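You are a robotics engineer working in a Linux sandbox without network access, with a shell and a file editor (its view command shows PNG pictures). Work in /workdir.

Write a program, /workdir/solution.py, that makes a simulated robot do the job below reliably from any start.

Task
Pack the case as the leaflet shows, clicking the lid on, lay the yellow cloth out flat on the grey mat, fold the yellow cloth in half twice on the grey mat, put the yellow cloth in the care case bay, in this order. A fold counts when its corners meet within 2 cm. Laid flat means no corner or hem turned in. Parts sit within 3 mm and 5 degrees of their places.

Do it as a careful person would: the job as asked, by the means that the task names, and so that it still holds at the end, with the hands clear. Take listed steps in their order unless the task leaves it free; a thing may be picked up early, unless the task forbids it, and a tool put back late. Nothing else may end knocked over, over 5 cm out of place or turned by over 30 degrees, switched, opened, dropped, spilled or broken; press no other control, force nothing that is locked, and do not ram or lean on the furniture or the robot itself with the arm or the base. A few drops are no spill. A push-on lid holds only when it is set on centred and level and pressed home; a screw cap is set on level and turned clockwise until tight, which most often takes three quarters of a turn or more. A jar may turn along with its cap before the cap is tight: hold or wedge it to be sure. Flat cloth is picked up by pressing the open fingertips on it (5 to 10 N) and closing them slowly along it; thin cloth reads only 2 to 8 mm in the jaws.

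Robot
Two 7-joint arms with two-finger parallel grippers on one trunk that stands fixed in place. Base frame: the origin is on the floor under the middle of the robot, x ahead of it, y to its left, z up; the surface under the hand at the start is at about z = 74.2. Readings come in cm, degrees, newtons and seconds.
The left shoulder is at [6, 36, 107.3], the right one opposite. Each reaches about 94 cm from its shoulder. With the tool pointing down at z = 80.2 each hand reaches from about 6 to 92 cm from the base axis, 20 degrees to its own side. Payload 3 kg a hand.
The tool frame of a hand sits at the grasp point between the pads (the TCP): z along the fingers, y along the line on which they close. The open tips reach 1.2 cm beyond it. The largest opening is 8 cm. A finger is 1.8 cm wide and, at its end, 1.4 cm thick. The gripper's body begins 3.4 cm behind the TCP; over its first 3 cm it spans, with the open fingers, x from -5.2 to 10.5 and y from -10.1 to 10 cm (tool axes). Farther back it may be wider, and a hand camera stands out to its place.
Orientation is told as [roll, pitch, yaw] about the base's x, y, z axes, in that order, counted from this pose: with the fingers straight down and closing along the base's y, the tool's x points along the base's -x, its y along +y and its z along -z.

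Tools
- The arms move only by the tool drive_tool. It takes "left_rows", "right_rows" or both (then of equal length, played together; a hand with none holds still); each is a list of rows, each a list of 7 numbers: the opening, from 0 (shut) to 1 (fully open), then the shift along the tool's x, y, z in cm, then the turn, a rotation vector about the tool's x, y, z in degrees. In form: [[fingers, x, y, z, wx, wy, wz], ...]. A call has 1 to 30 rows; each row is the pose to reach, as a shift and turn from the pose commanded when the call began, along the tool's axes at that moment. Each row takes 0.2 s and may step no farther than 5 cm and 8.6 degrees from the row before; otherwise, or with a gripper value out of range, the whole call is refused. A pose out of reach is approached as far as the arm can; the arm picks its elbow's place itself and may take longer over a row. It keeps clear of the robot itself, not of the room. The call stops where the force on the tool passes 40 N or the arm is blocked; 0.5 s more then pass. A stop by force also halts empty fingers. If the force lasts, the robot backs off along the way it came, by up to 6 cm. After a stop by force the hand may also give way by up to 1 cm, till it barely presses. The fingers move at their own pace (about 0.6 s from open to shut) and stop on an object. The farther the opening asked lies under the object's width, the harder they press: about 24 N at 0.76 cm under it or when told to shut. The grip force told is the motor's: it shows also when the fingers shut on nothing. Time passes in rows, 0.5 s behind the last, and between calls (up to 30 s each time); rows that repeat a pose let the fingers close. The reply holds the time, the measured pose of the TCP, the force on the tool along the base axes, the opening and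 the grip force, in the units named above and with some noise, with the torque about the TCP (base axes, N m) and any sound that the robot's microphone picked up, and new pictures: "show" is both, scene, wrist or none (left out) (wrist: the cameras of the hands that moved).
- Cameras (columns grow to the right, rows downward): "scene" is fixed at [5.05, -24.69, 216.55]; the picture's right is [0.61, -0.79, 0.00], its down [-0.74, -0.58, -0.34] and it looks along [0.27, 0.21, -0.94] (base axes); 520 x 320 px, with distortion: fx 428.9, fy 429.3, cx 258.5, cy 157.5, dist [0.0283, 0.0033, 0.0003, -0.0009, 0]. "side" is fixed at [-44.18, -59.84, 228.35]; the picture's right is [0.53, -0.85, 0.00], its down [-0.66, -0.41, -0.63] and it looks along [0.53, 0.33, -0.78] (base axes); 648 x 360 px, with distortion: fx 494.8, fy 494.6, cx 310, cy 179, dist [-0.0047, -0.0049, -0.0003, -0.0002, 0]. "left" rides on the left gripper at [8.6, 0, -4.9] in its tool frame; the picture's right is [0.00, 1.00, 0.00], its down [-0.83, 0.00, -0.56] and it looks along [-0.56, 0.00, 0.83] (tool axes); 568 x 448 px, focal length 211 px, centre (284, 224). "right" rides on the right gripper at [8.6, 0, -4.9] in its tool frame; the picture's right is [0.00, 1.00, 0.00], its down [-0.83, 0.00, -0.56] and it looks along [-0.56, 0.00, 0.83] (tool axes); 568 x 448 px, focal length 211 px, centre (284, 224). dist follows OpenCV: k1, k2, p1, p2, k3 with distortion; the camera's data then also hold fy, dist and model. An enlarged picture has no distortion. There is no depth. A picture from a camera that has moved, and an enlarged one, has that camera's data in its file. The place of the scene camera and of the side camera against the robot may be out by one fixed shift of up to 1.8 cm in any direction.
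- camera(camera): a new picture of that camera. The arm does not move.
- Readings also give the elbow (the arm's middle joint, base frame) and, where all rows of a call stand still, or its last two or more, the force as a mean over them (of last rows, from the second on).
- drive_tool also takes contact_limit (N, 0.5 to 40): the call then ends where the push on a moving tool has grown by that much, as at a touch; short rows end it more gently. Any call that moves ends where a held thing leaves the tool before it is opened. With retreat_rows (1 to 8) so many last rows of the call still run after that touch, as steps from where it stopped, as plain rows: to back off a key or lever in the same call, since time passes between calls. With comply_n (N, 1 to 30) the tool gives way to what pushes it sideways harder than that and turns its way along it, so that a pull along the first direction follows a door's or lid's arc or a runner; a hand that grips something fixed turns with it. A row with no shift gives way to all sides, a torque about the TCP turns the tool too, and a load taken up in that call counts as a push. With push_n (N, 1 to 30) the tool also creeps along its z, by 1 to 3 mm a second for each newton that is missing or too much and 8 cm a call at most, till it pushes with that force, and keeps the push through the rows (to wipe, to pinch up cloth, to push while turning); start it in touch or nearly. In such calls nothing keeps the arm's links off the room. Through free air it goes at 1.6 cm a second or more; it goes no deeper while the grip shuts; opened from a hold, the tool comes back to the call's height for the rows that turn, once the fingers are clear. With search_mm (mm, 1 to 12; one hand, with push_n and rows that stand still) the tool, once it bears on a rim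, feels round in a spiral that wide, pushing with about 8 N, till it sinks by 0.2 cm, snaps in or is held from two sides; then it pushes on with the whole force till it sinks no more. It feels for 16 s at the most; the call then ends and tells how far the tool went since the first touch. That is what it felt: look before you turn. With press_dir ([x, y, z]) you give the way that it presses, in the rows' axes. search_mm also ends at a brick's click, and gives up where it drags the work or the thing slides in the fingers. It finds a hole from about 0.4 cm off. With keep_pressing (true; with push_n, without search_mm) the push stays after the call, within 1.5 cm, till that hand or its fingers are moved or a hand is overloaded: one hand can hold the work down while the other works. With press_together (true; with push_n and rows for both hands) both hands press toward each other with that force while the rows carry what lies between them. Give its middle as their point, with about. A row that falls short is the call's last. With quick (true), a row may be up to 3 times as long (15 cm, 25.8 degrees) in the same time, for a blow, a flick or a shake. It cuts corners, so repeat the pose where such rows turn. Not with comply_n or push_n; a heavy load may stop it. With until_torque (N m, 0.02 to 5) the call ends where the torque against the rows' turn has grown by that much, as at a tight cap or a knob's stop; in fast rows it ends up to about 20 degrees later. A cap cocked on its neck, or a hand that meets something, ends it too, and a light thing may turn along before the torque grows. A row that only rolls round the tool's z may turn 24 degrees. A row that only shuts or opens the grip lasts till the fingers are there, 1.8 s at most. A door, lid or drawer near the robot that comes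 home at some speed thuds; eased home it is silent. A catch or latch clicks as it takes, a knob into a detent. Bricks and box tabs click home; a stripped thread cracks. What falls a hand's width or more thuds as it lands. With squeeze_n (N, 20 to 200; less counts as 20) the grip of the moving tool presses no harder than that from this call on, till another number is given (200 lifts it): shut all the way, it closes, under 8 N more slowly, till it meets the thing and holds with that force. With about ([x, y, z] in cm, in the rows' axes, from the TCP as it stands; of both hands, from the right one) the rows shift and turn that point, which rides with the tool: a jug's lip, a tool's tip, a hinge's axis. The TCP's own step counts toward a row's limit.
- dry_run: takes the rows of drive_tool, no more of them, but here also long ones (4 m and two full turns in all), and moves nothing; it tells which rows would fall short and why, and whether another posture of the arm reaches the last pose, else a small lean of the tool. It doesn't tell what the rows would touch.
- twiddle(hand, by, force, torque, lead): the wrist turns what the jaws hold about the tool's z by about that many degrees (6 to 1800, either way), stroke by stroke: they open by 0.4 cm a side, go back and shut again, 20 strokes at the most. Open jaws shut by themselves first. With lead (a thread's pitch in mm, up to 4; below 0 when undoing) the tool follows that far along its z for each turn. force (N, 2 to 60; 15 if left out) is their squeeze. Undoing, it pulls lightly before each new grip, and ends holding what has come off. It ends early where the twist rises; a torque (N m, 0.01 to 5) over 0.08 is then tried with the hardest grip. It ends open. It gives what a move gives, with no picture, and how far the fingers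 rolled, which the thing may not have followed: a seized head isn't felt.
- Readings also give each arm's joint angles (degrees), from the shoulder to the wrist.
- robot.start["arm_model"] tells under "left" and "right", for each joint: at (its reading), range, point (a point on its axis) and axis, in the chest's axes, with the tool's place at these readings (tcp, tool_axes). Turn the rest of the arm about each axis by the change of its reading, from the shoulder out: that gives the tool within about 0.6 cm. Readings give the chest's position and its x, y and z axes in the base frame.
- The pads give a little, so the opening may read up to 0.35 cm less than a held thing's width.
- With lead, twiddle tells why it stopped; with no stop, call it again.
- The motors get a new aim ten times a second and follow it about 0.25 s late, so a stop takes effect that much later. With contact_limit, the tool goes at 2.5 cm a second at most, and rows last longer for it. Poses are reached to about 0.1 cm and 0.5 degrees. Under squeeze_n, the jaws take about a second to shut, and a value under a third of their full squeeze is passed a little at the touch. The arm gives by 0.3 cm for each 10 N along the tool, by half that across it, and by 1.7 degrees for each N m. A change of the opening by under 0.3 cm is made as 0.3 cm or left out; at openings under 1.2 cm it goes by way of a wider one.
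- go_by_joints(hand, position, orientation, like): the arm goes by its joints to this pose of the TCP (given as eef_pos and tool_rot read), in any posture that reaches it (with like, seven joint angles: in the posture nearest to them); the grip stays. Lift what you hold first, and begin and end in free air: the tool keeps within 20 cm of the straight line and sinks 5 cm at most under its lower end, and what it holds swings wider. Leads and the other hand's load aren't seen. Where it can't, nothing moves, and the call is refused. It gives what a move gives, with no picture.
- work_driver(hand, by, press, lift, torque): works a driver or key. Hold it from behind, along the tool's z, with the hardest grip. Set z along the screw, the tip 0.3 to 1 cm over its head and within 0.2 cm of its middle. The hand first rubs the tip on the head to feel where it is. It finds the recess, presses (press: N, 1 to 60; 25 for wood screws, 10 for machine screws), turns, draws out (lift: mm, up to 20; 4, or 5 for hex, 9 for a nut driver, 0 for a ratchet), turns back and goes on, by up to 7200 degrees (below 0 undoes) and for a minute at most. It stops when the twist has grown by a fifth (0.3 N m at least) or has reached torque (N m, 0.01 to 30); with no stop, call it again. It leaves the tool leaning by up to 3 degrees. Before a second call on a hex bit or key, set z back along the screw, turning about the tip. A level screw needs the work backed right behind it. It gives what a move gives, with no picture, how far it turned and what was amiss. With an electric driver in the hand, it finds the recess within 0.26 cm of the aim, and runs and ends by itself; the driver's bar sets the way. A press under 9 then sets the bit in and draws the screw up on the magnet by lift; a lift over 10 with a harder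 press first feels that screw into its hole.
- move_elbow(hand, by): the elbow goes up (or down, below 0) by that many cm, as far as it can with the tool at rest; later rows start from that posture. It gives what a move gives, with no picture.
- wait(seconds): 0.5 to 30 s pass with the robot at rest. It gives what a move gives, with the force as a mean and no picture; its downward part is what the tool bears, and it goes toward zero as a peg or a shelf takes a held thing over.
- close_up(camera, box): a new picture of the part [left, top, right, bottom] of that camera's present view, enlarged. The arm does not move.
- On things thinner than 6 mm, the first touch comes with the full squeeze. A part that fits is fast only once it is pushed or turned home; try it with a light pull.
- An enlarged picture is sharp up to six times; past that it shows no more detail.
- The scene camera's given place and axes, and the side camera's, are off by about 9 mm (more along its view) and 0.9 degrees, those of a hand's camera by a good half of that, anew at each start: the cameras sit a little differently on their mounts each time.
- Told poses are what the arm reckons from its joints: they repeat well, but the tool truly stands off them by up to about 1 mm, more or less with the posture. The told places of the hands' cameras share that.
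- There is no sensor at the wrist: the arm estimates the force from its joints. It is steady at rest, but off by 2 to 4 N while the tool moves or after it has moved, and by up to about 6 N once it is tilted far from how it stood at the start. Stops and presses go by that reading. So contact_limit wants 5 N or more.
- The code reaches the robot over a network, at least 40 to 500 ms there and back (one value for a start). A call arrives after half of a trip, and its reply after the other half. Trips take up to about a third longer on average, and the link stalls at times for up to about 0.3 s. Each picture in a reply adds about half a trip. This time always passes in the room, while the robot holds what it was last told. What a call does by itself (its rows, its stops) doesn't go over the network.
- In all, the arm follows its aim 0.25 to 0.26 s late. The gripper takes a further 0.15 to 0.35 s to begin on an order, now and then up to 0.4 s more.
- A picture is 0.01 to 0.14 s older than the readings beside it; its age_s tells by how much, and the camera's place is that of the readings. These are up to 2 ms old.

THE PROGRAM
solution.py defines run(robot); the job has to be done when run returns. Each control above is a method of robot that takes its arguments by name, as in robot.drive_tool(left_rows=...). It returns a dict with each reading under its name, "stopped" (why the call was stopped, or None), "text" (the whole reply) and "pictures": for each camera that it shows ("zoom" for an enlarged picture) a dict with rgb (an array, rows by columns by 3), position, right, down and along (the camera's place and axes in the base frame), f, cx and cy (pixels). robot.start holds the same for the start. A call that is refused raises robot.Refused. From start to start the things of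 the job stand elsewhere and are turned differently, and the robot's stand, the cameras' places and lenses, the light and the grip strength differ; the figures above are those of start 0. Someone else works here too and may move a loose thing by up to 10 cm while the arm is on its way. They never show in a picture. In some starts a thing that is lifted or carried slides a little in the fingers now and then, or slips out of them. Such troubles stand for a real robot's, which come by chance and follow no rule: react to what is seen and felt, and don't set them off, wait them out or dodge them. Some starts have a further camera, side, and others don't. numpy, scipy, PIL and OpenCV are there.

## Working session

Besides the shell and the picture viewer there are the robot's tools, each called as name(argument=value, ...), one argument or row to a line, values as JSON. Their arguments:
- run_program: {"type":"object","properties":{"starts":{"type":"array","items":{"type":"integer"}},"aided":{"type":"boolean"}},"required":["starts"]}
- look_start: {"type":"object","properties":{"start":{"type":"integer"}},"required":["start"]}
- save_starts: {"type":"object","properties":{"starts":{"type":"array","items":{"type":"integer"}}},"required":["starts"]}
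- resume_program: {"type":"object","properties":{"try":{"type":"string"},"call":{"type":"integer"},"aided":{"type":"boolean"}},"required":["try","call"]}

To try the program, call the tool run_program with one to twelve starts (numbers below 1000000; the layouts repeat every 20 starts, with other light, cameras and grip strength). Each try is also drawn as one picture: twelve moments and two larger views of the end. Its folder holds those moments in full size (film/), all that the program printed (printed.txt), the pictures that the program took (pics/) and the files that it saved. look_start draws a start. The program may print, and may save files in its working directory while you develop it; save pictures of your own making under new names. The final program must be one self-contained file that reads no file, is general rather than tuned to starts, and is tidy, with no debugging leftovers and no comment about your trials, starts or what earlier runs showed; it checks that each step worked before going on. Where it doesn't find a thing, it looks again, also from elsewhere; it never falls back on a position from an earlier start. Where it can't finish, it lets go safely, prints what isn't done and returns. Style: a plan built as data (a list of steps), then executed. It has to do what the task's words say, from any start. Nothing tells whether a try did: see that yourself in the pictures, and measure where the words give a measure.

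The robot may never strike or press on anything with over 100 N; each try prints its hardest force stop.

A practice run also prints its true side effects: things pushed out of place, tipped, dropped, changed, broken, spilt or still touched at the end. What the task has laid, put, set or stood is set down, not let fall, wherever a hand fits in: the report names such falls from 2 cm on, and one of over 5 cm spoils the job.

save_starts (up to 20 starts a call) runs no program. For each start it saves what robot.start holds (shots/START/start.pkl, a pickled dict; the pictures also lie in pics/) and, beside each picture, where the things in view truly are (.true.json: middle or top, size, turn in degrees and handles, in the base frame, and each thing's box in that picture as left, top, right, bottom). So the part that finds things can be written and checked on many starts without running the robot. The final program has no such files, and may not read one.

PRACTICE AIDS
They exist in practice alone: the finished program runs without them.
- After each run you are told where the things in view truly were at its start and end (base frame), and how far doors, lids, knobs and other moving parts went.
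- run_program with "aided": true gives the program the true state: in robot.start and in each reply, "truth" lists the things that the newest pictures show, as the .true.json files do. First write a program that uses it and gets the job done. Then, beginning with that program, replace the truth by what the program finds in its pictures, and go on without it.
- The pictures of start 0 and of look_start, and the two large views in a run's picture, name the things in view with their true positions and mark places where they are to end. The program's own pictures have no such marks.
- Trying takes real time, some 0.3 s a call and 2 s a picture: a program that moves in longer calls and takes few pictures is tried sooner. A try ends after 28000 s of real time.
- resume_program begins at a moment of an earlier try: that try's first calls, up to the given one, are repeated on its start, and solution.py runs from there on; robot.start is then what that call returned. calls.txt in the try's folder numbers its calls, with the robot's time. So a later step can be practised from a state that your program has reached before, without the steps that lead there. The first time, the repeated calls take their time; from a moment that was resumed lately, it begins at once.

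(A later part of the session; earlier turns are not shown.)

View /workdir/v/s.png

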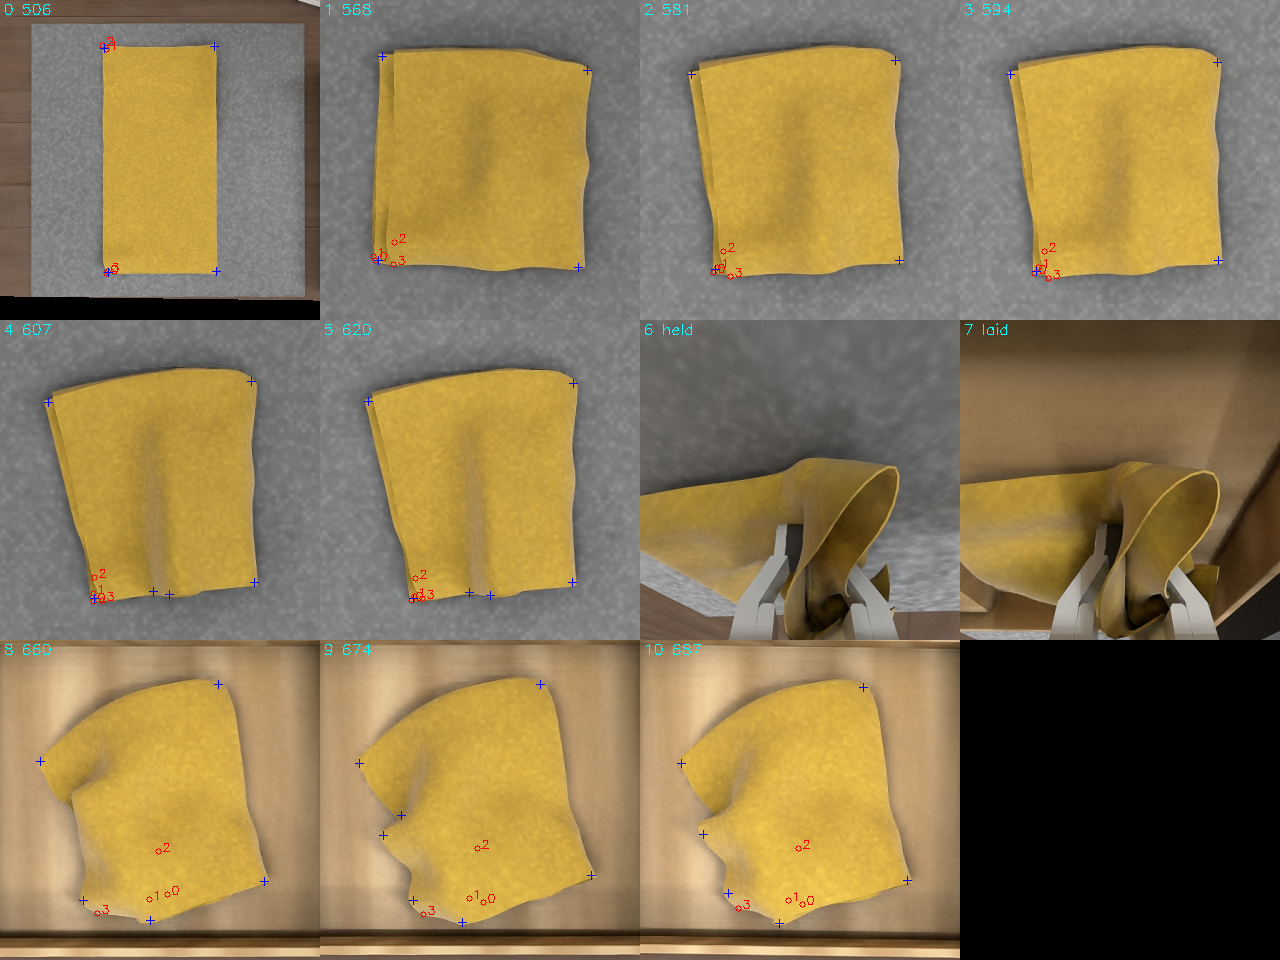

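```bash
cd /workdir && ls && wc -l src/*.py dev/*.py && cat src/s00_head.py src/s10_geom.py
```

```text
__pycache__
dev
pics
runs
shots
solution.py
src
start0
v
    20 src/s00_head.py
   236 src/s10_geom.py
   287 src/s20_parts.py
   119 src/s30_cloth.py
   191 src/s40_rig.py
   158 src/s45_bench.py
   415 src/s50_pack.py
   163 src/s60_cloth_hands.py
   196 src/s70_spread.py
   113 src/s80_fold.py
    25 dev/base0.py
    78 dev/base1.py
    10 dev/c1.py
    11 dev/c2.py
    26 dev/c3.py
   108 dev/chead.py
    13 dev/chead2.py
   217 dev/chead_old.py
    40 dev/devhead.py
    17 dev/lib.py
    13 dev/sheet.py
    13 dev/t_cal.py
    31 dev/t_case.py
    30 dev/t_col.py
    13 dev/t_held.py
    27 dev/t_hem.py
    15 dev/t_holes.py
    23 dev/t_holes2.py
     6 dev/t_ly.py
    23 dev/t_ly2.py
    12 dev/t_ly3.py
     9 dev/t_near.py
    24 dev/t_parts.py
    16 dev/t_side.py
    17 dev/t_tin.py
     7 dev/t_tin2.py
     8 dev/t_v.py
    12 dev/tops.py
    34 dev/util.py
    16 dev/x_dbg.py
    17 dev/x_lie.py
    10 dev/x_pack.py
  2819 total
"""Pack a care case, then lay out, fold and stow its cloth, with two arms.

All lengths are in cm and all angles in degrees, in the robot's base frame.
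The hand cameras are calibrated on the mat first; everything else is found in their pictures.
"""
from dataclasses import dataclass

import cv2
import numpy as np
from scipy import ndimage, optimize
from scipy.spatial.transform import Rotation

HANDS = ("left", "right")
UP = np.array([0.0, 0.0, 1.0])


class Trouble(Exception):
    """A step cannot be completed."""


# ---------------------------------------------------------------- geometry and pictures

def unit(v):
    v = np.asarray(v, float)
    return v / max(np.linalg.norm(v), 1e-9)


def heading(degrees):
    return np.array([np.cos(np.radians(degrees)), np.sin(np.radians(degrees))])


def bearing(v):
    return float(np.degrees(np.arctan2(v[1], v[0])))


def wrap(degrees, period=360.0):
    return (degrees + period / 2) % period - period / 2


def left_of(v):
    return np.array([-v[1], v[0]])


def at(xy, z):
    """Points of the plane lifted to height z."""
    xy = np.asarray(xy, float)[..., :2]
    return np.concatenate([xy, np.broadcast_to(np.asarray(z, float)[..., None], xy.shape[:-1] + (1,))], -1)


def turn(vector_degrees):
    return Rotation.from_rotvec(np.asarray(vector_degrees, float), degrees=True).as_matrix()


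def attitude(yaw=0.0, pitch=0.0, roll=0.0):
    """Tool axes (as columns) for the robot's roll, pitch and yaw; all zero is fingers down."""
    return Rotation.from_euler("xyz", [roll, pitch, yaw], degrees=True).as_matrix() @ np.diag([-1.0, 1.0, -1.0])


@dataclass
class Frame:
    """A place and a direction on the table."""
    origin: np.ndarray
    yaw: float

    def world(self, ahead, left):
        return self.origin + np.multiply.outer(ahead, heading(self.yaw)) + np.multiply.outer(left, heading(self.yaw + 90))

    def local(self, xy):
        d = np.asarray(xy, float)[..., :2] - self.origin
        return np.stack([d @ heading(self.yaw), d @ heading(self.yaw + 90)], -1)


class Picture:
    """A hand camera's picture.

    `mount` corrects the told camera pose by a shift and a turn in camera axes.
    `grey` is the mat's colour in this camera and sets the white balance.
    """

    def __init__(self, data, mount=np.zeros(6), grey=np.full(3, 120.0)):
        self.rgb = np.asarray(data["rgb"], np.float32) * (120 / grey).astype(np.float32)
        self.f, self.centre = float(data["f"]), np.array([data["cx"], data["cy"]], float) - 0.5
        self.told_position = np.array(data["position"], float)
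        self.told_axes = np.array([data["right"], data["down"], data["along"]], float).T
        self.remount(mount)

    def remount(self, mount):
        self.position = self.told_position + self.told_axes @ mount[:3]
        self.axes = self.told_axes @ turn(mount[3:])
        return self

    def pixels(self, points):
        d = (np.asarray(points, float) - self.position) @ self.axes
        return self.centre + self.f * d[..., :2] / np.maximum(d[..., 2:], 1e-3)

    def on_plane(self, pixels, z):
        d = at((np.asarray(pixels, float) - self.centre) / self.f, 1.0) @ self.axes.T
        return (self.position + d * ((z - self.position[2]) / d[..., 2])[..., None])[..., :2]

    def colours(self, points, image=None):
        """What the picture shows at these points in space; NaN outside it."""
        image = self.rgb if image is None else image
        uv = self.pixels(points).astype(np.float32)
        flat = uv.reshape(-1, 2)
        rows = np.resize(flat, (-(-len(flat) // 1024), 1024, 2))
        out = cv2.remap(image, rows, None, cv2.INTER_LINEAR, borderMode=cv2.BORDER_REPLICATE)
        out = out.reshape((-1,) + image.shape[2:])[:len(flat)]
        out[((flat < 0) | (flat > np.array(image.shape[1::-1]) - 1)).any(1)] = np.nan
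        return out.reshape(uv.shape[:-1] + image.shape[2:])

    def hide(self, corners, margin):
        """Blanks the convex solid with these corners, widened by `margin` degrees."""
        mask = np.zeros(self.rgb.shape[:2], np.uint8)
        hull = cv2.convexHull(np.clip(self.pixels(corners), -2e4, 2e4).round().astype(np.int32))
        cv2.fillConvexPoly(mask, hull, 1)
        cv2.polylines(mask, [hull], True, 1, 1 + int(2 * self.f * np.radians(margin)))
        self.rgb[mask > 0] = np.nan

    def tones(self):
        """Per pixel, as logarithms: brightness against the mat, red against green, blue against green."""
        red, green, blue = np.moveaxis(np.log(blurred(self.rgb, 0.7) / 120 + 0.04), -1, 0)
        return np.dstack([green, red - green, blue - green])


class Grid:
    """A square patch of the table as an image: rows run along x, columns along y."""

    def __init__(self, centre, half, density):
        self.density, self.size = density, int(round(2 * half * density))
        self.corner = np.asarray(centre, float)[:2] - (self.size - 1) / 2 / density

    def places(self, cells=None):
        if cells is None:
            cells = np.stack(np.meshgrid(np.arange(self.size), np.arange(self.size), indexing="ij"), -1)
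        return self.corner + np.asarray(cells, float) / self.density

    def cells(self, xy):
        return (np.asarray(xy, float)[..., :2] - self.corner) * self.density

    def view(self, picture, z, image=None):
        return picture.colours(at(self.places(), z), image)


def box_corners(xs, ys, zs):
    return np.array([(x, y, z) for x in xs for y in ys for z in zs], float)


def blurred(image, sigma):
    return cv2.GaussianBlur(image, (0, 0), sigma)


def warmth(rgb):
    """Red against blue, whatever the brightness: low on grey, high on wood."""
    return (rgb[..., 0] - rgb[..., 2]) / (rgb[..., 0] + rgb[..., 2] + 10)


def peak(score):
    """The place of the highest score, to a fraction of a cell."""
    cell = np.array(np.unravel_index(np.argmax(score), score.shape))
    place = cell.astype(float)
    for axis, step in enumerate(np.eye(2, dtype=int)):
        if 0 < cell[axis] < score.shape[axis] - 1:
            a, b, c = score[tuple(cell - step)], score[tuple(cell)], score[tuple(cell + step)]
            place[axis] += np.clip(0.5 * (a - c) / min(a - 2 * b + c, -1e-9), -0.5, 0.5)
    return place, float(score[tuple(cell)])


def find_rectangle(contrast, grid, length, width, yaws):
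    """The rectangle that is high in `contrast` within and low just outside, with its weakest side's step."""
    contrast = np.nan_to_num(contrast, nan=float(np.nanmedian(contrast))).astype(np.float32)
    stencil = Grid((0, 0), np.hypot(length, width) / 2 + 2.5, grid.density)
    stencil.size |= 1
    offsets = stencil.places() - stencil.places().mean((0, 1))
    best = (-np.inf, None, 0.0)
    for yaw in yaws:
        local = Frame(np.zeros(2), yaw).local(offsets)
        sides = []
        for axis, sign in ((0, 1), (0, -1), (1, 1), (1, -1)):
            out = sign * local[..., axis] - (length, width)[axis] / 2
            kernel = -out * np.exp(-out ** 2 / 1.2) * (np.abs(local[..., 1 - axis]) < (width, length)[axis] / 2)
            kernel = np.where(kernel > 0, kernel / kernel[kernel > 0].sum(), -kernel / kernel[kernel < 0].sum())
            sides.append(cv2.filter2D(contrast, -1, kernel.astype(np.float32), borderType=cv2.BORDER_REPLICATE))
        cell, score = peak(np.mean(sides, 0) + np.min(sides, 0))
        if score > best[0]:
            weakest = float(np.min(sides, 0)[tuple(np.round(cell).astype(int))])
            best = (score, Frame(grid.places(cell), float(yaw)), weakest)
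    return best[1], best[2]


# ---------------------------------------------------------------- the mat and the camera mounts

MAT_SIDE = 36.0
MAT_THICKNESS = 0.2


def find_mat(picture, z):
    grid = Grid(picture.position, 60, 2.5)
    grey = -np.clip(warmth(grid.view(picture, z)), -0.3, 0.35)
    mat, _ = find_rectangle(grey, grid, MAT_SIDE, MAT_SIDE, np.arange(-44, 46, 3))
    mat, step = find_rectangle(grey, grid, MAT_SIDE, MAT_SIDE, mat.yaw + np.arange(-2, 2.1, 0.5))
    return mat if step > 0.04 else None


def mat_landmarks(pictures, mat, z):
    """Spots of the mat's grain that are seen in several pictures: (spot, picture, pixel) triples."""
    grid = Grid(mat.origin, 24, 6)
    patch, reach = 15, 24
    grains = []
    for picture in pictures:
        grey = np.log(picture.rgb.mean(2) + 10)
        view = grid.view(picture, z, grey)
        view = np.nan_to_num(view, nan=float(np.nanmean(view)))
        grains.append(np.clip(blurred(view, 0.8) - blurred(view, 4), -0.06, 0.06))
    sightings, spots = [], 0
    for first, grain in enumerate(grains):
        for ahead in np.arange(-14, 14.1, 4.6):
            for left in np.arange(-14, 14.1, 4.6):
                r, c = np.round(grid.cells(mat.world(ahead, left))).astype(int)
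                sample = grain[r - patch:r + patch + 1, c - patch:c + patch + 1]
                if min(r, c) < patch + reach or sample.std() < 0.003:
                    continue
                seen = [(first, np.array([r, c], float))]
                for other in range(first + 1, len(grains)):
                    area = grains[other][r - patch - reach:r + patch + reach + 1, c - patch - reach:c + patch + reach + 1]
                    cell, likeness = peak(cv2.matchTemplate(area, sample, cv2.TM_CCOEFF_NORMED))
                    if likeness > 0.6:
                        seen.append((other, cell + [r - reach, c - reach]))
                if len(seen) > 1:
                    sightings += [(spots, i, pictures[i].pixels(at(grid.places(cell), z))) for i, cell in seen]
                    spots += 1
    return sightings


def calibrate(pictures, mat, z):
    """The mount correction of one camera under which its pictures of the mat agree, and the error left."""
    mount, error = np.zeros(6), np.inf
    for _ in range(2):
        sightings = mat_landmarks([p.remount(mount) for p in pictures], mat, z)
        if len(sightings) < 60:
            return mount, np.inf
        spot, shown_in, pixel = (np.array(column) for column in zip(*sightings))
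        origin = np.unique(spot, return_index=True)[1][spot]
        later = origin != np.arange(len(spot))

        def gaps(trial):
            places = np.zeros((len(spot), 2))
            for i, picture in enumerate(pictures):
                places[shown_in == i] = picture.remount(trial).on_plane(pixel[shown_in == i], z)
            return (places - places[origin])[later].ravel()

        for scale in (0.5, 0.05):
            mount = optimize.least_squares(lambda m: np.r_[gaps(m), 0.03 * m], mount, loss="cauchy", f_scale=scale).x
        error = float(np.median(np.abs(gaps(mount))))
    return mount, error
```

```bash
cd /workdir && cat src/s30_cloth.py src/s40_rig.py
```

```text
# ---------------------------------------------------------------- the cloth as pictures show it

def yellowness(tones):
    """From 0 to 1: how far a colour lies from the table's, the mat's and the case's toward the cloth's."""
    return np.clip((-tones[..., 2] - 0.30) / 0.3, 0, 1) * (tones[..., 1] > 0.05) * (tones[..., 1] < 0.36)


def cloth_places(pictures, centre, z):
    """Places at height z, half a cm apart, of the largest patch that is yellow in all these pictures."""
    grid = Grid(centre, 50, 2)
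    votes = np.array([grid.view(p, z, yellowness(p.tones()).astype(np.float32)) for p in pictures])
    yellow = (np.nan_to_num(votes, nan=1).min(0) > 0.5) & np.isfinite(votes).any(0)
    labels, count = ndimage.label(ndimage.binary_opening(yellow))
    if not count:
        return np.zeros((0, 2))
    return grid.places()[labels == 1 + np.argmax(np.bincount(labels.ravel())[1:])]


@dataclass
class Tip:
    """A point of the cloth's outline: the way into the cloth, the angle there, and how crooked its two sides are."""
    xy: np.ndarray
    inward: np.ndarray
    angle: float
    crooked: float

    @property
    def flaw(self):
        """Under 1 for what looks like a corner of the cloth lying open."""
        return max(abs(self.angle - 89) / 13, self.crooked / 0.3)


class Outline:
    """The cloth's outline at height z, as places 0.2 cm apart, counterclockwise."""
    STEP = 0.2

    def __init__(self, picture, centre, z, half=30.0):
        self.grid = Grid(centre, half, 10)
        yellow = self.grid.view(picture, z, yellowness(picture.tones()).astype(np.float32))
        labels, count = ndimage.label(ndimage.binary_opening(np.nan_to_num(yellow) > 0.5, iterations=2))
        if (labels > 0).sum() < 30 * self.grid.density ** 2:
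            raise Trouble("the cloth is not in the picture")
        self.mask = ndimage.binary_fill_holes(labels == 1 + np.argmax(np.bincount(labels.ravel())[1:]))
        self.area = self.mask.sum() / self.grid.density ** 2
        self.centre = self.grid.places(ndimage.center_of_mass(self.mask))
        unseen = np.isnan(yellow)
        unseen[[0, -1]] = unseen[:, [0, -1]] = True
        self.whole = not (ndimage.binary_dilation(self.mask, iterations=4) & unseen).any()
        contour = max(cv2.findContours(self.mask.astype(np.uint8), cv2.RETR_EXTERNAL, cv2.CHAIN_APPROX_NONE)[0], key=len)
        points = ndimage.gaussian_filter1d(self.grid.places(contour[:, 0, ::-1]), 1.5, axis=0, mode="wrap")
        if np.sum(points[:, 0] * np.roll(points[:, 1], -1) - points[:, 1] * np.roll(points[:, 0], -1)) < 0:
            points = points[::-1]
        run = np.r_[0, np.cumsum(np.linalg.norm(points - np.roll(points, -1, 0), axis=1))]
        marks = np.arange(0, run[-1], self.STEP)
        self.points = np.stack([np.interp(marks, run[:-1], column, period=run[-1]) for column in points.T], 1)

    def stretch(self, index, start, end):
        """The outline from `start` to `end` cm beyond this point."""
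        return self.points[(index + np.arange(round(start / self.STEP), round(end / self.STEP) + 1)) % len(self.points)]

    def nearest(self, xy):
        return int(np.argmin(np.linalg.norm(self.points - xy, axis=1)))

    def tip(self, index, side=4.0):
        sides = [self.stretch(index, -side, -0.8)[::-1], self.stretch(index, 0.8, side)]
        ways = [unit(np.polyfit(np.arange(len(points)), points, 1)[0]) for points in sides]
        crooked = max(np.ptp(points @ left_of(way)) for points, way in zip(sides, ways))
        angle = (bearing(ways[0]) - bearing(ways[1])) % 360
        return Tip(self.points[index], heading(bearing(ways[1]) + angle / 2), angle, crooked)

    def edge(self, xy, half=3.5):
        """The point of the outline's straightened course next to xy, and the way into the cloth there."""
        points = self.stretch(self.nearest(xy), -half, half)
        way, middle = unit(np.polyfit(np.arange(len(points)), points, 1)[0]), points.mean(0)
        return middle + way * ((xy - middle) @ way), left_of(way)

    def box(self):
        """The middle and the direction of the smallest rectangle around the outline."""
        middle, _, yaw = cv2.minAreaRect(self.points.astype(np.float32))
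        return Frame(np.array(middle), wrap(yaw, 90.0))

    def corners(self):
        """The outermost points toward near right, far right, far left and near left, taking the outline as a box."""
        yaw = self.box().yaw
        return [self.tip(int(np.argmax(self.points @ heading(yaw + slant)))) for slant in (-135, -45, 45, 135)]

    def bend(self, first, second):
        """How far the outline strays from the straight line on its way from one tip to the next."""
        start = self.nearest(first.xy)
        points = self.stretch(start, 0, (self.nearest(second.xy) - start) % len(self.points) * self.STEP)
        return float(np.abs((points - first.xy) @ left_of(unit(second.xy - first.xy))).max())

    def tips(self):
        """The points where the outline turns sharply."""
        reach = round(2.0 / self.STEP)
        before, after = self.points - np.roll(self.points, reach, 0), np.roll(self.points, -reach, 0) - self.points
        turning = np.degrees(np.arctan2(before[:, 0] * after[:, 1] - before[:, 1] * after[:, 0], (before * after).sum(1)))
        sharp = (turning > 35) & (turning == ndimage.maximum_filter1d(turning, 2 * reach + 1, mode="wrap"))
        return [self.tip(index) for index in np.flatnonzero(sharp)]


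def bared_width(picture, hem, inward, z):
    """How much of the lower layer shows beside the upper one's hem, a faint line; None if there is no such line."""
    step = 0.025
    along, into = np.arange(-4.0, 4.0, step), np.arange(-0.6, 2.6, step)
    points = at(hem + along[:, None, None] * left_of(inward) + into[:, None] * inward, z)
    yellow = np.nan_to_num(picture.colours(points, yellowness(picture.tones()).astype(np.float32)))
    depth = into - into[0] - ndimage.gaussian_filter1d((1 - yellow).sum(1) * step, 4)[:, None]
    bright = np.log(np.nan_to_num(picture.colours(points)[..., :2].sum(-1), nan=200) + 1)
    sharp, soft = (ndimage.gaussian_filter(bright, (5, width), order=(0, 1)) for width in (0.9, 2.5))
    line = np.clip((sharp - soft) / (np.median(np.abs(sharp - soft)) + 1e-6), -3, 8) * (depth > 0.2)
    score, total = np.zeros(len(into)), np.zeros(len(into))
    for row, depths in zip(line[::8], depth[::8]):
        options = np.stack([np.roll(score, shift) - abs(shift) for shift in (-1, 0, 1)])
        score, total = options.max(0) + row, total[(np.arange(len(into)) + 1 - options.argmax(0)) % len(into)] + depths
    rows = len(line[::8])
    note("      line", score.max() / rows, total[np.argmax(score)] / rows)
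    return total[np.argmax(score)] / rows if score.max() > 2.8 * rows else None

# ---------------------------------------------------------------- the arms

TIP = 1.2                                       # the fingertips reach this far beyond the TCP
CAMERA_PLACE = np.array([8.6, 0.0, -4.9])       # in tool axes
CAMERA_AXES = np.array([[0.0, -0.83, -0.56], [1.0, 0.0, 0.0], [0.0, -0.56, 0.83]])
PICTURE_SIZE = np.array([568, 448])
FOCAL_LENGTH = 211.0
NEAREST, REACH = 31.5, 76.0                     # from the shoulder, on the level, with the fingers down
WRIST = 20.7                                    # from the TCP back to the wrist
SIDE = {"left": 1, "right": -1}
OTHER = {"left": "right", "right": "left"}


def pose(xy, z, yaw=0.0, pitch=0.0, roll=0.0):
    return np.array([xy[0], xy[1], z, yaw, pitch, roll], float)


def raised(place, z):
    return np.r_[place[:2], z, place[3:]]


class Rig:
    """Both arms and their cameras. A pose is [x, y, z, yaw, pitch, roll] of the TCP."""

    def __init__(self, robot):
        self.robot = robot
        self.state = robot.start
        chest = np.array(self.state["chest position"])
        self.shoulder = {h: (chest + self.state["arm_model"][h]["point"][1])[:2] for h in HANDS}
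        self.shoulder_height = chest[2]
        self.opening = {h: 8.0 for h in HANDS}
        self.mount = {h: np.zeros(6) for h in HANDS}
        self.grey = {h: np.full(3, 120.0) for h in HANDS}
        self.heard = []

    # readings

    def pose(self, hand):
        roll, pitch, yaw = self.state[hand + "_tool_rot"]
        position = self.state[hand + "_eef_pos"]
        return pose(position, position[2], self.wrist_yaw(hand, position, yaw), pitch, roll)

    def width(self, hand):
        return self.state[hand + "_width"]

    def force(self, hand):
        return np.array(self.state[hand + "_contact_force"])

    def stretch(self, hand, xy):
        return np.linalg.norm(np.asarray(xy)[..., :2] - self.shoulder[hand], axis=-1)

    def easy_yaw(self, hand, xy):
        """The yaw in the middle of the wrist's range."""
        return bearing(np.asarray(xy[:2]) - self.shoulder[hand]) - 45 * SIDE[hand]

    def wrist_yaw(self, hand, xy, yaw, period=360.0):
        """Of the yaws that equal this one up to `period`, the one nearest the middle of the wrist's range."""
        middle = self.easy_yaw(hand, xy)
        return middle + wrap(yaw - middle, period)

    def lean(self, hand, xy, yaw):
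        """The least pitch at which the hand reaches this place with this yaw; 90 if none does."""
        distance = self.stretch(hand, xy)
        shift = np.clip(distance, NEAREST, REACH) - distance
        outward = heading(yaw) @ unit(np.asarray(xy[:2]) - self.shoulder[hand])
        return float(np.degrees(np.arcsin(shift / WRIST / outward))) if abs(shift) < WRIST * abs(outward) else 90.0 * bool(shift)

    # moves

    def play(self, tracks, **options):
        """Drives the hands through these poses, one per row. Returns why it stopped early, or None."""
        base = {hand: self.pose(hand) for hand in tracks}
        done, total = 0, len(next(iter(tracks.values())))
        while done < total:
            count = min(30, total - done)
            for hand, track in tracks.items():
                turned = np.linalg.norm(np.array(track[done:done + count])[:, 3:] - base[hand][3:], axis=1)
                count = min(count, max(1, int(np.argmax(np.r_[turned, np.inf] > 120))))
            rows = {}
            for hand, track in tracks.items():
                axes = attitude(*base[hand][3:])
                rows[hand + "_rows"] = [
                    [self.opening[hand] / 8, *((p[:3] - base[hand][:3]) @ axes).tolist(),
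                     *Rotation.from_matrix(axes.T @ attitude(*p[3:])).as_rotvec(degrees=True).tolist()]
                    for p in track[done:done + count]]
                base[hand] = track[done + count - 1]
            self.state = self.robot.drive_tool(**rows, **options)
            if self.state.get("heard"):
                self.heard.append(str(self.state["heard"]))
            short = [key for key in self.state if "out of reach" in key]
            if self.state["stopped"] or short:
                return self.state["stopped"] or short[0]
            done += count
        return None

    def move(self, paths, step=4.0, rest=0, smooth=False, **options):
        """Moves the hands together through their waypoints, by at most `step` cm a row, and rests for some rows."""
        paths = {hand: np.vstack([self.pose(hand), path]) for hand, path in paths.items()}
        legs = np.max([np.maximum(np.linalg.norm(np.diff(path[:, :3], axis=0), axis=1) / step,
                                  np.linalg.norm(np.diff(path[:, 3:], axis=0), axis=1) / 7.0)
                       for path in paths.values()], 0)
        if smooth:
            marks = np.r_[0, np.cumsum(legs + 1e-6)]
            ramp = np.arange(1, np.ceil(marks[-1]) + 4)
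            pace = np.minimum(1, np.minimum(ramp, ramp[::-1]) / 4)
            times = np.cumsum(pace) / pace.sum() * marks[-1]
        else:
            marks = np.r_[0, np.cumsum(np.maximum(1, np.ceil(legs - 0.02)))]
            times = np.arange(1, marks[-1] + 1)
        times = np.r_[times, [marks[-1]] * rest]
        return self.play({hand: np.stack([np.interp(times, marks, column) for column in path.T], 1)
                          for hand, path in paths.items()}, **options)

    def go(self, hand, *path, **options):
        return self.move({hand: path}, **options)

    def unwind(self, hand, target):
        """Goes by the joints to a pose in free air, into the posture with the elbow up."""
        azimuth = bearing(target[:2] - self.shoulder[hand])
        like = [-SIDE[hand] * azimuth, 0, 0, 125, 0, 55, SIDE[hand] * (target[3] - azimuth)]
        try:
            self.state = self.robot.go_by_joints(hand=hand, position=target[:3].tolist(),
                                                 orientation=target[:2:-1].tolist(), like=like)
        except self.robot.Refused:
            pass

    def twisted(self, hand):
        return abs(self.state[hand + "_joint angles"][4]) > 60

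    def settle(self, hand, target, tolerance=0.035):
        """Takes out what is left of the way to `target`."""
        for _ in range(3):
            gap = target - self.pose(hand)
            if np.linalg.norm(gap[:2]) < tolerance and abs(gap[2]) < 0.1 and np.abs(gap[4:]).max() < 0.35:
                break
            self.go(hand, target, rest=1)

    def set_opening(self, hands, opening, **options):
        for hand in hands:
            self.opening[hand] = float(np.clip(opening, 0, 8))
        return self.play({hand: [self.pose(hand)] * 2 for hand in hands}, **options)

    def close_along(self, hands, openings, push, shift=(0.0, 0.0)):
        """Takes the fingers through these openings, one per row, while they press on what is under them.

        The hands move on the level by `shift` for each cm that the fingers close.
        """
        rows = {}
        for hand in hands:
            way = at(shift, 0.0) @ attitude(*self.pose(hand)[3:])
            rows[hand + "_rows"] = [[float(o) / 8, *((openings[0] - o) * way).tolist(), 0.0, 0.0, 0.0] for o in openings]
            self.opening[hand] = openings[-1]
        self.state = self.robot.drive_tool(**rows, push_n=push)

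    def lower(self, hand, z, step=0.25, limit=5.0):
        """Goes straight down to z, and tells whether something stopped it first."""
        return self.go(hand, raised(self.pose(hand), z), step=step, contact_limit=limit) is not None

    # cameras

    @staticmethod
    def viewpoint(target, distance, yaw, pitch, straight_down=False):
        """The pose that has the camera this far from `target`: facing it, or right above it."""
        tool = attitude(yaw, pitch)
        position = np.asarray(target) - tool @ CAMERA_PLACE + distance * (UP if straight_down else -tool @ CAMERA_AXES[:, 2])
        return pose(position, position[2], yaw, pitch)

    def look(self, hand, target=None, radius=None):
        """A picture, enlarged around `target` if one is given, with the hand itself blanked."""
        place = self.pose(hand)
        tool = attitude(*place[3:])
        if target is None:
            data = self.robot.camera(camera=hand)["pictures"][hand]
        else:
            offset = ((np.asarray(target) - place[:3]) @ tool - CAMERA_PLACE) @ CAMERA_AXES
            depth = max(offset[2], 1.0)
            half = PICTURE_SIZE / PICTURE_SIZE[1] * np.clip(radius * FOCAL_LENGTH / depth, 38, PICTURE_SIZE[1] / 2)
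            middle = np.clip(PICTURE_SIZE / 2 + FOCAL_LENGTH * offset[:2] / depth, half, PICTURE_SIZE - half)
            box = np.clip(np.r_[middle - half, middle + half].round(), 0, np.tile(PICTURE_SIZE, 2))
            data = self.robot.close_up(camera=hand, box=box.astype(int).tolist())["pictures"]["zoom"]
        picture = Picture(data, self.mount[hand], self.grey[hand])
        gap = self.width(hand) / 2
        margin = 0.8 if self.mount[hand].any() else 5.0
        for side in (1, -1):
            finger = np.r_[box_corners((-0.95, 0.95), (side * gap, side * (gap + 1.45)), (TIP, -1.0)),
                           box_corners((-1.1, 1.1), (side * (gap + 0.3), side * (gap + 2.8)), (-3.2, -4.4))]
            picture.hide(finger @ tool.T + place[:3], margin)
        picture.hide(box_corners((-3.2, 3.2), (-10.1, 10.1), (-3.4, -5.0)) @ tool.T + place[:3], margin)
        return picture
```

```bash
cd /workdir && cat src/s45_bench.py src/s60_cloth_hands.py
```

```text
# ---------------------------------------------------------------- the job: getting one's bearings

CRUISE = 14.0  # height of the TCP over the table at which an empty hand passes over everything loose


class Bench:
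    """What is known about the table, and the moves that all steps share."""

    def __init__(self, robot):
        self.rig = Rig(robot)
        self.table = None
        self.mat = None
        self.case = None
        self.feet = {}     # part -> where its foot stands
        self.lying = {}    # part -> bearing from its top to its foot; `feet` then holds its grasp point
        self.packed = []
        self.holding = set()  # the hands that hold the cloth
        self.heap = np.zeros((0, 2))  # places that the loose cloth covers

    @property
    def mat_top(self):
        return self.table + MAT_THICKNESS

    def floor_at(self, xy, radius=0.0):
        if self.case and (np.abs(self.case.local(xy)) < [CASE_LENGTH / 2, CASE_WIDTH / 2]).all():
            return self.table + (CASE_RACK if self.case.local(xy)[0] > RACK_EDGE else CASE_FLOOR)
        return self.mat_top if np.abs(self.mat.local(xy)).max() < MAT_SIDE / 2 + radius else self.table

    def case_walls(self):
        """Places, half a cm apart, along the walls of the case and of its bay."""
        along, across = np.arange(-CASE_LENGTH / 2, CASE_LENGTH / 2, 0.5), np.arange(-CASE_WIDTH / 2, CASE_WIDTH / 2, 0.5)
        return np.concatenate([self.case.world(along, side * CASE_WIDTH / 2) for side in (1, -1)]
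                              + [self.case.world(a, across) for a in (-CASE_LENGTH / 2, RACK_EDGE, CASE_LENGTH / 2)])

    def seat(self, part):
        """Where the part's foot belongs."""
        if part is LID:
            return self.seat(TIN) + UP * (TIN.height + 0.35 - LID.height)
        return at(self.case.world(HOLE_ROW, HOLES[part][0]), self.table + CASE_FLOOR)

    def hand_for(self, xy):
        return "right" if self.rig.stretch("right", xy) < REACH else "left"

    def rest_pose(self, hand):
        return pose((40, 56 * SIDE[hand]), self.table + 32)

    def fly(self, hand, target, **options):
        """Takes an empty hand to `target`, up and over whatever is on the table."""
        start = self.rig.pose(hand)
        path = [target]
        if np.linalg.norm(start[:2] - target[:2]) > 1.5 or np.abs(start[3:] - target[3:]).max() > 10:
            level = self.table + CRUISE
            path = [raised(p, level) for p in (start, target) if p[2] < level - 0.3] + path
        stopped = self.rig.go(hand, *path, **options)
        if stopped or self.rig.twisted(hand):
            note("untwist", stopped, self.rig.state[hand + "_joint angles"])
            outward = unit(target[:2] - self.rig.shoulder[hand])
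            if (self.rig.shoulder[hand][1] + 48 * outward[1] - self.rig.pose(OTHER[hand])[1]) * SIDE[hand] < 40:
                outward = heading(10 * SIDE[hand])
            neutral = pose(self.rig.shoulder[hand] + 48 * outward, self.table + 30, target[3])
            self.rig.go(hand, raised(self.rig.pose(hand), neutral[2]), neutral)
            self.rig.unwind(hand, neutral)
            stopped = self.rig.go(hand, raised(target, max(target[2], self.table + CRUISE)), target, **options)
        return not stopped

    def park(self, hand):
        start, rest = self.rig.pose(hand), self.rest_pose(hand)
        if np.linalg.norm(start[:3] - rest[:3]) > 2:
            self.rig.go(hand, raised(start, max(start[2], self.table + CRUISE)), rest)

    def give_room(self, hand, xy):
        """Parks the other hand if it is free and near the place that this one is going to."""
        other = OTHER[hand]
        if other not in self.holding and (self.rig.pose(other)[1] - xy[1]) * SIDE[other] < 55:
            self.park(other)

    def view(self, hand, target, distance, yaw, pitch, radius, straight_down=False):
        """A picture of `target` from the given distance and direction, or from as near to that as the hand reaches."""
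        place = self.rig.viewpoint(target, distance, yaw, pitch, straight_down)
        outward = place[:2] + WRIST * np.sin(np.radians(pitch)) * heading(yaw) - self.rig.shoulder[hand]
        length = np.linalg.norm(outward)
        place[:2] += unit(outward) * (np.clip(length, NEAREST + 1, REACH - 2) - length)
        self.give_room(hand, place)
        self.fly(hand, place, rest=1)
        return self.rig.look(hand, target, radius)

    def get_bearings(self, table_guess=74.0):
        """Finds the mat, feels its height, calibrates both hand cameras on it and finds the case."""
        rig = self.rig
        self.table = table_guess
        rig.move({"left": [self.rest_pose("left")], "right": [pose((55, -24), self.table + 34, 0, 25)]}, rest=1)
        for xy in ((55, -24), (50, -5), (62, -14), (45, -38)):
            rig.go("right", pose(xy, self.table + 34, 0, 25), rest=1)
            survey = rig.look("right")
            self.mat = find_mat(survey, self.mat_top)
            if self.mat:
                break
        else:
            raise Trouble("the grey mat was not found")
        self.feel_mat()
        for hand in reversed(HANDS):
            self.calibrate_camera(hand)
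        self.mat = find_mat(survey.remount(rig.mount["right"]), self.mat_top) or self.mat

    def feel_mat(self):
        rig = self.rig
        spot = self.mat.world(-6.0, -4.0)
        self.fly("right", pose(spot, self.mat_top + TIP + 3))
        for _ in range(4):
            rig.lower("right", self.mat_top + TIP - 3, step=0.2, limit=6.0)
            touch = rig.pose("right")
            rig.play({"right": [touch] * 4}, push_n=5)
            if rig.force("right")[2] > 2:
                break
        else:
            raise Trouble("the mat was not felt")
        self.table = rig.pose("right")[2] - TIP - MAT_THICKNESS

    def calibrate_camera(self, hand):
        rig = self.rig
        target = at(self.mat.world(-3.0, 4.0 * SIDE[hand]), self.mat_top)
        views = [(34, 0, 26), (25, 25, 8), (25, -100, 12), (32, -70, 20), (28, -35, 30), (22, -50, 0)]
        pictures = []
        for distance, yaw, pitch in views:
            pictures.append(self.view(hand, target, distance, yaw * SIDE[hand], pitch, 17))
            if len(pictures) >= 4:
                mount, error = calibrate(pictures, self.mat, self.mat_top)
                if error < 0.05 and np.abs(mount).max() < 3:
                    rig.mount[hand] = mount
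                    shown = Grid(target, 12, 1).view(pictures[0], self.mat_top)
                    rig.grey[hand] = np.nanmedian(shown.reshape(-1, 3), 0)
                    return
        raise Trouble(f"the {hand} camera could not be calibrated on the mat")

    def locate_case(self):
        for ahead, left, yaw in ((-3, -24, 0), (0, -34, 20), (-8, -14, -20)):
            target = at(self.mat.world(ahead, left), self.table)
            case = find_case(self.view("right", target, 44, yaw, 22, 40), self.table)
            if case is None:
                continue
            row = at(case.world(HOLE_ROW, 0.0), self.table + CASE_RACK)
            if self.refit_case(self.view("right", row, 26, case.yaw, 22, 12), case, 2.0):
                return
        raise Trouble("the case was not found")

    def refit_case(self, picture, case, shift, standing=(), focus=0.0):
        """Takes the exact place of the case from its empty holes, if it lies within `shift` of `case`."""
        empty = [part for part in HOLES if part not in self.packed]
        if shift:
            case, _ = find_holes(picture, case, self.table, empty, shift, 4.5 if len(empty) > 1 else 0)
        case = fit_case(picture, case, self.table, empty, standing, focus)
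        note("case", case, shift, "err", case and case.origin - where("pine care case")[:2])
        if case:
            self.case = case
            self.feet.update({part: self.seat(part) for part in self.packed})
        return bool(case)


# ---------------------------------------------------------------- the job: handling cloth

CLOTH_SIDE = 29.4
GATHER = 5.0  # opening from which the fingers gather flat cloth


def tilted(place, axis, degrees):
    """The pose leant about a level axis through the TCP."""
    axes = turn(degrees * at(axis, 0.0)) @ attitude(*place[3:])
    roll, pitch, yaw = Rotation.from_matrix(axes @ attitude()).as_euler("xyz", degrees=True)
    return pose(place, place[2], place[3] + wrap(yaw - place[3]), pitch, roll)


class Draper:
    """Looks at the cloth, and pinches, slides, carries and lays it."""

    def __init__(self, bench):
        self.bench, self.rig = bench, bench.rig
        self.last_seen = None

    # looking

    def outline_from(self, hand, centre, height, radius, yaw=0.0, pitch=24.0):
        bench = self.bench
        picture = bench.view(hand, at(centre, bench.table), height, yaw, pitch, radius, straight_down=True)
        outline = Outline(picture, centre, bench.floor_at(centre) + 0.2, radius + 10)
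        shown(picture, outline)
        return outline

    def survey(self, radius=26.0):
        """The cloth's whole outline, from right above it."""
        bench = self.bench
        others = [bench.mat.world(2.0, left) for left in (30, 0, -28)]
        centre = others.pop(0) if self.last_seen is None else self.last_seen
        outline = None
        for attempt in range(7):
            hand = "left" if centre[1] > bench.mat.origin[1] + 12 else "right"
            try:
                outline = self.outline_from(hand, centre, 42, radius, -40 * SIDE[hand] * (attempt // 2 % 2))
            except Trouble:
                if not others:
                    break
                centre = others.pop(0)
            else:
                if outline.whole and np.linalg.norm(outline.centre - centre) < 7:
                    break
                centre = outline.centre
            radius = 36.0
        if outline is None:
            raise Trouble("the cloth was not found")
        self.last_seen = outline.centre
        return outline

    # poses

    def aloft(self, hand, xy, height, yaw, splay=0.0):
        """The pose this high over the mat, as upright as the arm's reach allows, or splayed to the hand's own side."""
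        z = self.bench.mat_top + height
        place = tilted(pose(xy, z, yaw), (-SIDE[hand], 0.0), splay)
        wrist = place[:3] - WRIST * attitude(*place[3:])[:, 2]
        outward = wrist[:2] - self.rig.shoulder[hand]
        distance = np.linalg.norm(outward)
        reach = np.sqrt((REACH + 1) ** 2 - max(wrist[2] - self.rig.shoulder_height, 12) ** 2)
        lean = np.arcsin(np.clip((np.clip(distance, NEAREST, reach) - distance) / WRIST, -0.8, 0.8))
        return tilted(place, left_of(unit(outward)), np.degrees(lean))

    def touching(self, hand, xy, yaw, pitch=None):
        """The pose with both fingertips on the surface at xy; by default as upright as the arm's reach allows."""
        pitch = np.clip(self.rig.lean(hand, xy, yaw), -30, 35) if pitch is None else pitch
        slant = np.radians(pitch)
        return pose(xy, self.bench.floor_at(xy) + TIP * np.cos(slant) + 0.9 * abs(np.sin(slant)), yaw, pitch)

    def can_touch(self, hand, xy, yaw):
        """Whether the hand gets there, clear of the case's walls and of the parts in it."""
        bench, rig = self.bench, self.rig
        here = Frame(np.asarray(xy[:2]), yaw)
        ahead, aside = np.abs(here.local(bench.case_walls())).T
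        near = [min(gap_to_box(here.local(foot), part.radius, (-3.6, 3.6), (-10.1, 10.1)),
                    gap_to_box(here.local(foot), part.radius, (-10.5, 5.2), (-3.5, 3.5)))
                for part, foot in bench.feet.items() if foot[2] + part.height > bench.floor_at(xy) + 4.2]
        return (-30 < rig.lean(hand, xy, yaw) < 35 and abs(yaw - rig.easy_yaw(hand, xy)) < 150 and min(near, default=9) > 0.2
                and not np.any((ahead < 1.5) & (aside < GATHER / 2 + 2.2)))

    # handling

    def press(self, touches, opening):
        """Sets the fingertips down in these poses, lightly."""
        bench, rig = self.bench, self.rig
        hovers = {hand: raised(touch, bench.table + 12) for hand, touch in touches.items()}
        for hand, hover in hovers.items():
            rig.opening[hand] = opening
            if np.abs(rig.pose(hand) - hover)[[0, 1, 3]].max() > 8:
                if len(touches) == 1:
                    bench.give_room(hand, hover)
                bench.fly(hand, hover + np.r_[0, 8 * SIDE[hand] * (len(touches) - 1), 0, 0, 0, 0])
        rig.move({hand: [raised(touch, rig.pose(hand)[2]), raised(touch, touch[2] + 1.8)] for hand, touch in touches.items()})
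        rig.move({hand: [raised(touch, touch[2] + 0.35)] for hand, touch in touches.items()}, step=0.5, rest=1, contact_limit=12)
        rig.play({hand: [rig.pose(hand)] * 5 for hand in touches}, push_n=4)
        note("press", *[(hand[0], touch[[0, 1, 3, 4]], (rig.pose(hand) - touch)[:3], rig.force(hand)[2]) for hand, touch in touches.items()])

    def rise(self, hands, by, **options):
        self.rig.move({hand: [raised(self.rig.pose(hand), self.rig.pose(hand)[2] + by)] for hand in hands}, **options)

    def holds(self):
        """Whether the cloth is still in all hands that had it."""
        lost = {hand for hand in self.bench.holding if self.rig.width(hand) < 0.08}
        if lost:
            note("CLOTH LOST", lost, [self.rig.pose(hand)[:3] for hand in lost])
        self.bench.holding -= lost
        return not lost

    def pinch(self, touches, opening=GATHER, shift=(0.0, 0.0)):
        """Presses the open fingertips on the cloth and closes them along it. True if all these hands then hold it."""
        rig = self.rig
        self.press(touches, opening)
        rig.close_along(touches, [*np.linspace(opening, 1.3, 7), 1.3, 1.3], 7, shift)
        for hand in touches:
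            rig.opening[hand] = 0.0
        self.rise(touches, 0.12, rest=4)
        self.rise(touches, 0.8, step=1.0, rest=2)
        rig.play({hand: [rig.pose(hand)] * 2 for hand in touches})
        note("pinch", [(hand, rig.width(hand)) for hand in touches]); cloth_note("   pinched")
        self.bench.holding |= set(touches)
        return self.holds()

    def slide(self, touches, ends, opening=0.0, push=5):
        """Presses the fingertips on the cloth and draws its top layer along to these places."""
        rig = self.rig
        self.press(touches, opening)
        rig.move({hand: [np.r_[ends[hand], rig.pose(hand)[2:]]] for hand in touches}, step=0.7, rest=1, push_n=push)
        self.rise(touches, 6.0, step=2.5)

    def carry(self, *stations, step=3.0):
        """Takes the hands that hold the cloth through these stations. False once one of them has lost it."""
        for station in stations:
            for _ in range(3):
                stopped = self.rig.move({hand: [place] for hand, place in station.items()}, step=step, smooth=True, rest=1)
                if not self.holds():
                    return False
                if not stopped:
                    break
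        return True

    def drape(self, station, length, drag=3.0, low=TIP + 1.0):
        """Lets the cloth hang, and lays it down trailing behind the hands.

        `station(short, height)` gives the hands' poses that far short of where they end.
        `length` is how far the cloth hangs below the TCP.
        """
        run = length - 2.2 + drag
        if not self.carry(station(run, length + 3.5)):
            return False
        self.rig.play({hand: [self.rig.pose(hand)] * 3 for hand in self.bench.holding})
        cloth_note("   hung"); note("   ", [(self.rig.width(h), self.rig.force(h)) for h in self.bench.holding])
        return self.carry(station(run - 2.0, length), station(4.0, low + 3.0), station(0.0, low), step=2.5)

    def release(self, hands=None, opening=4.0):
        hands = list(self.bench.holding if hands is None else hands)
        if hands:
            self.rig.set_opening(hands, opening)
            self.bench.holding -= set(hands)
            self.rise(hands, 8.0, step=2.0)
```

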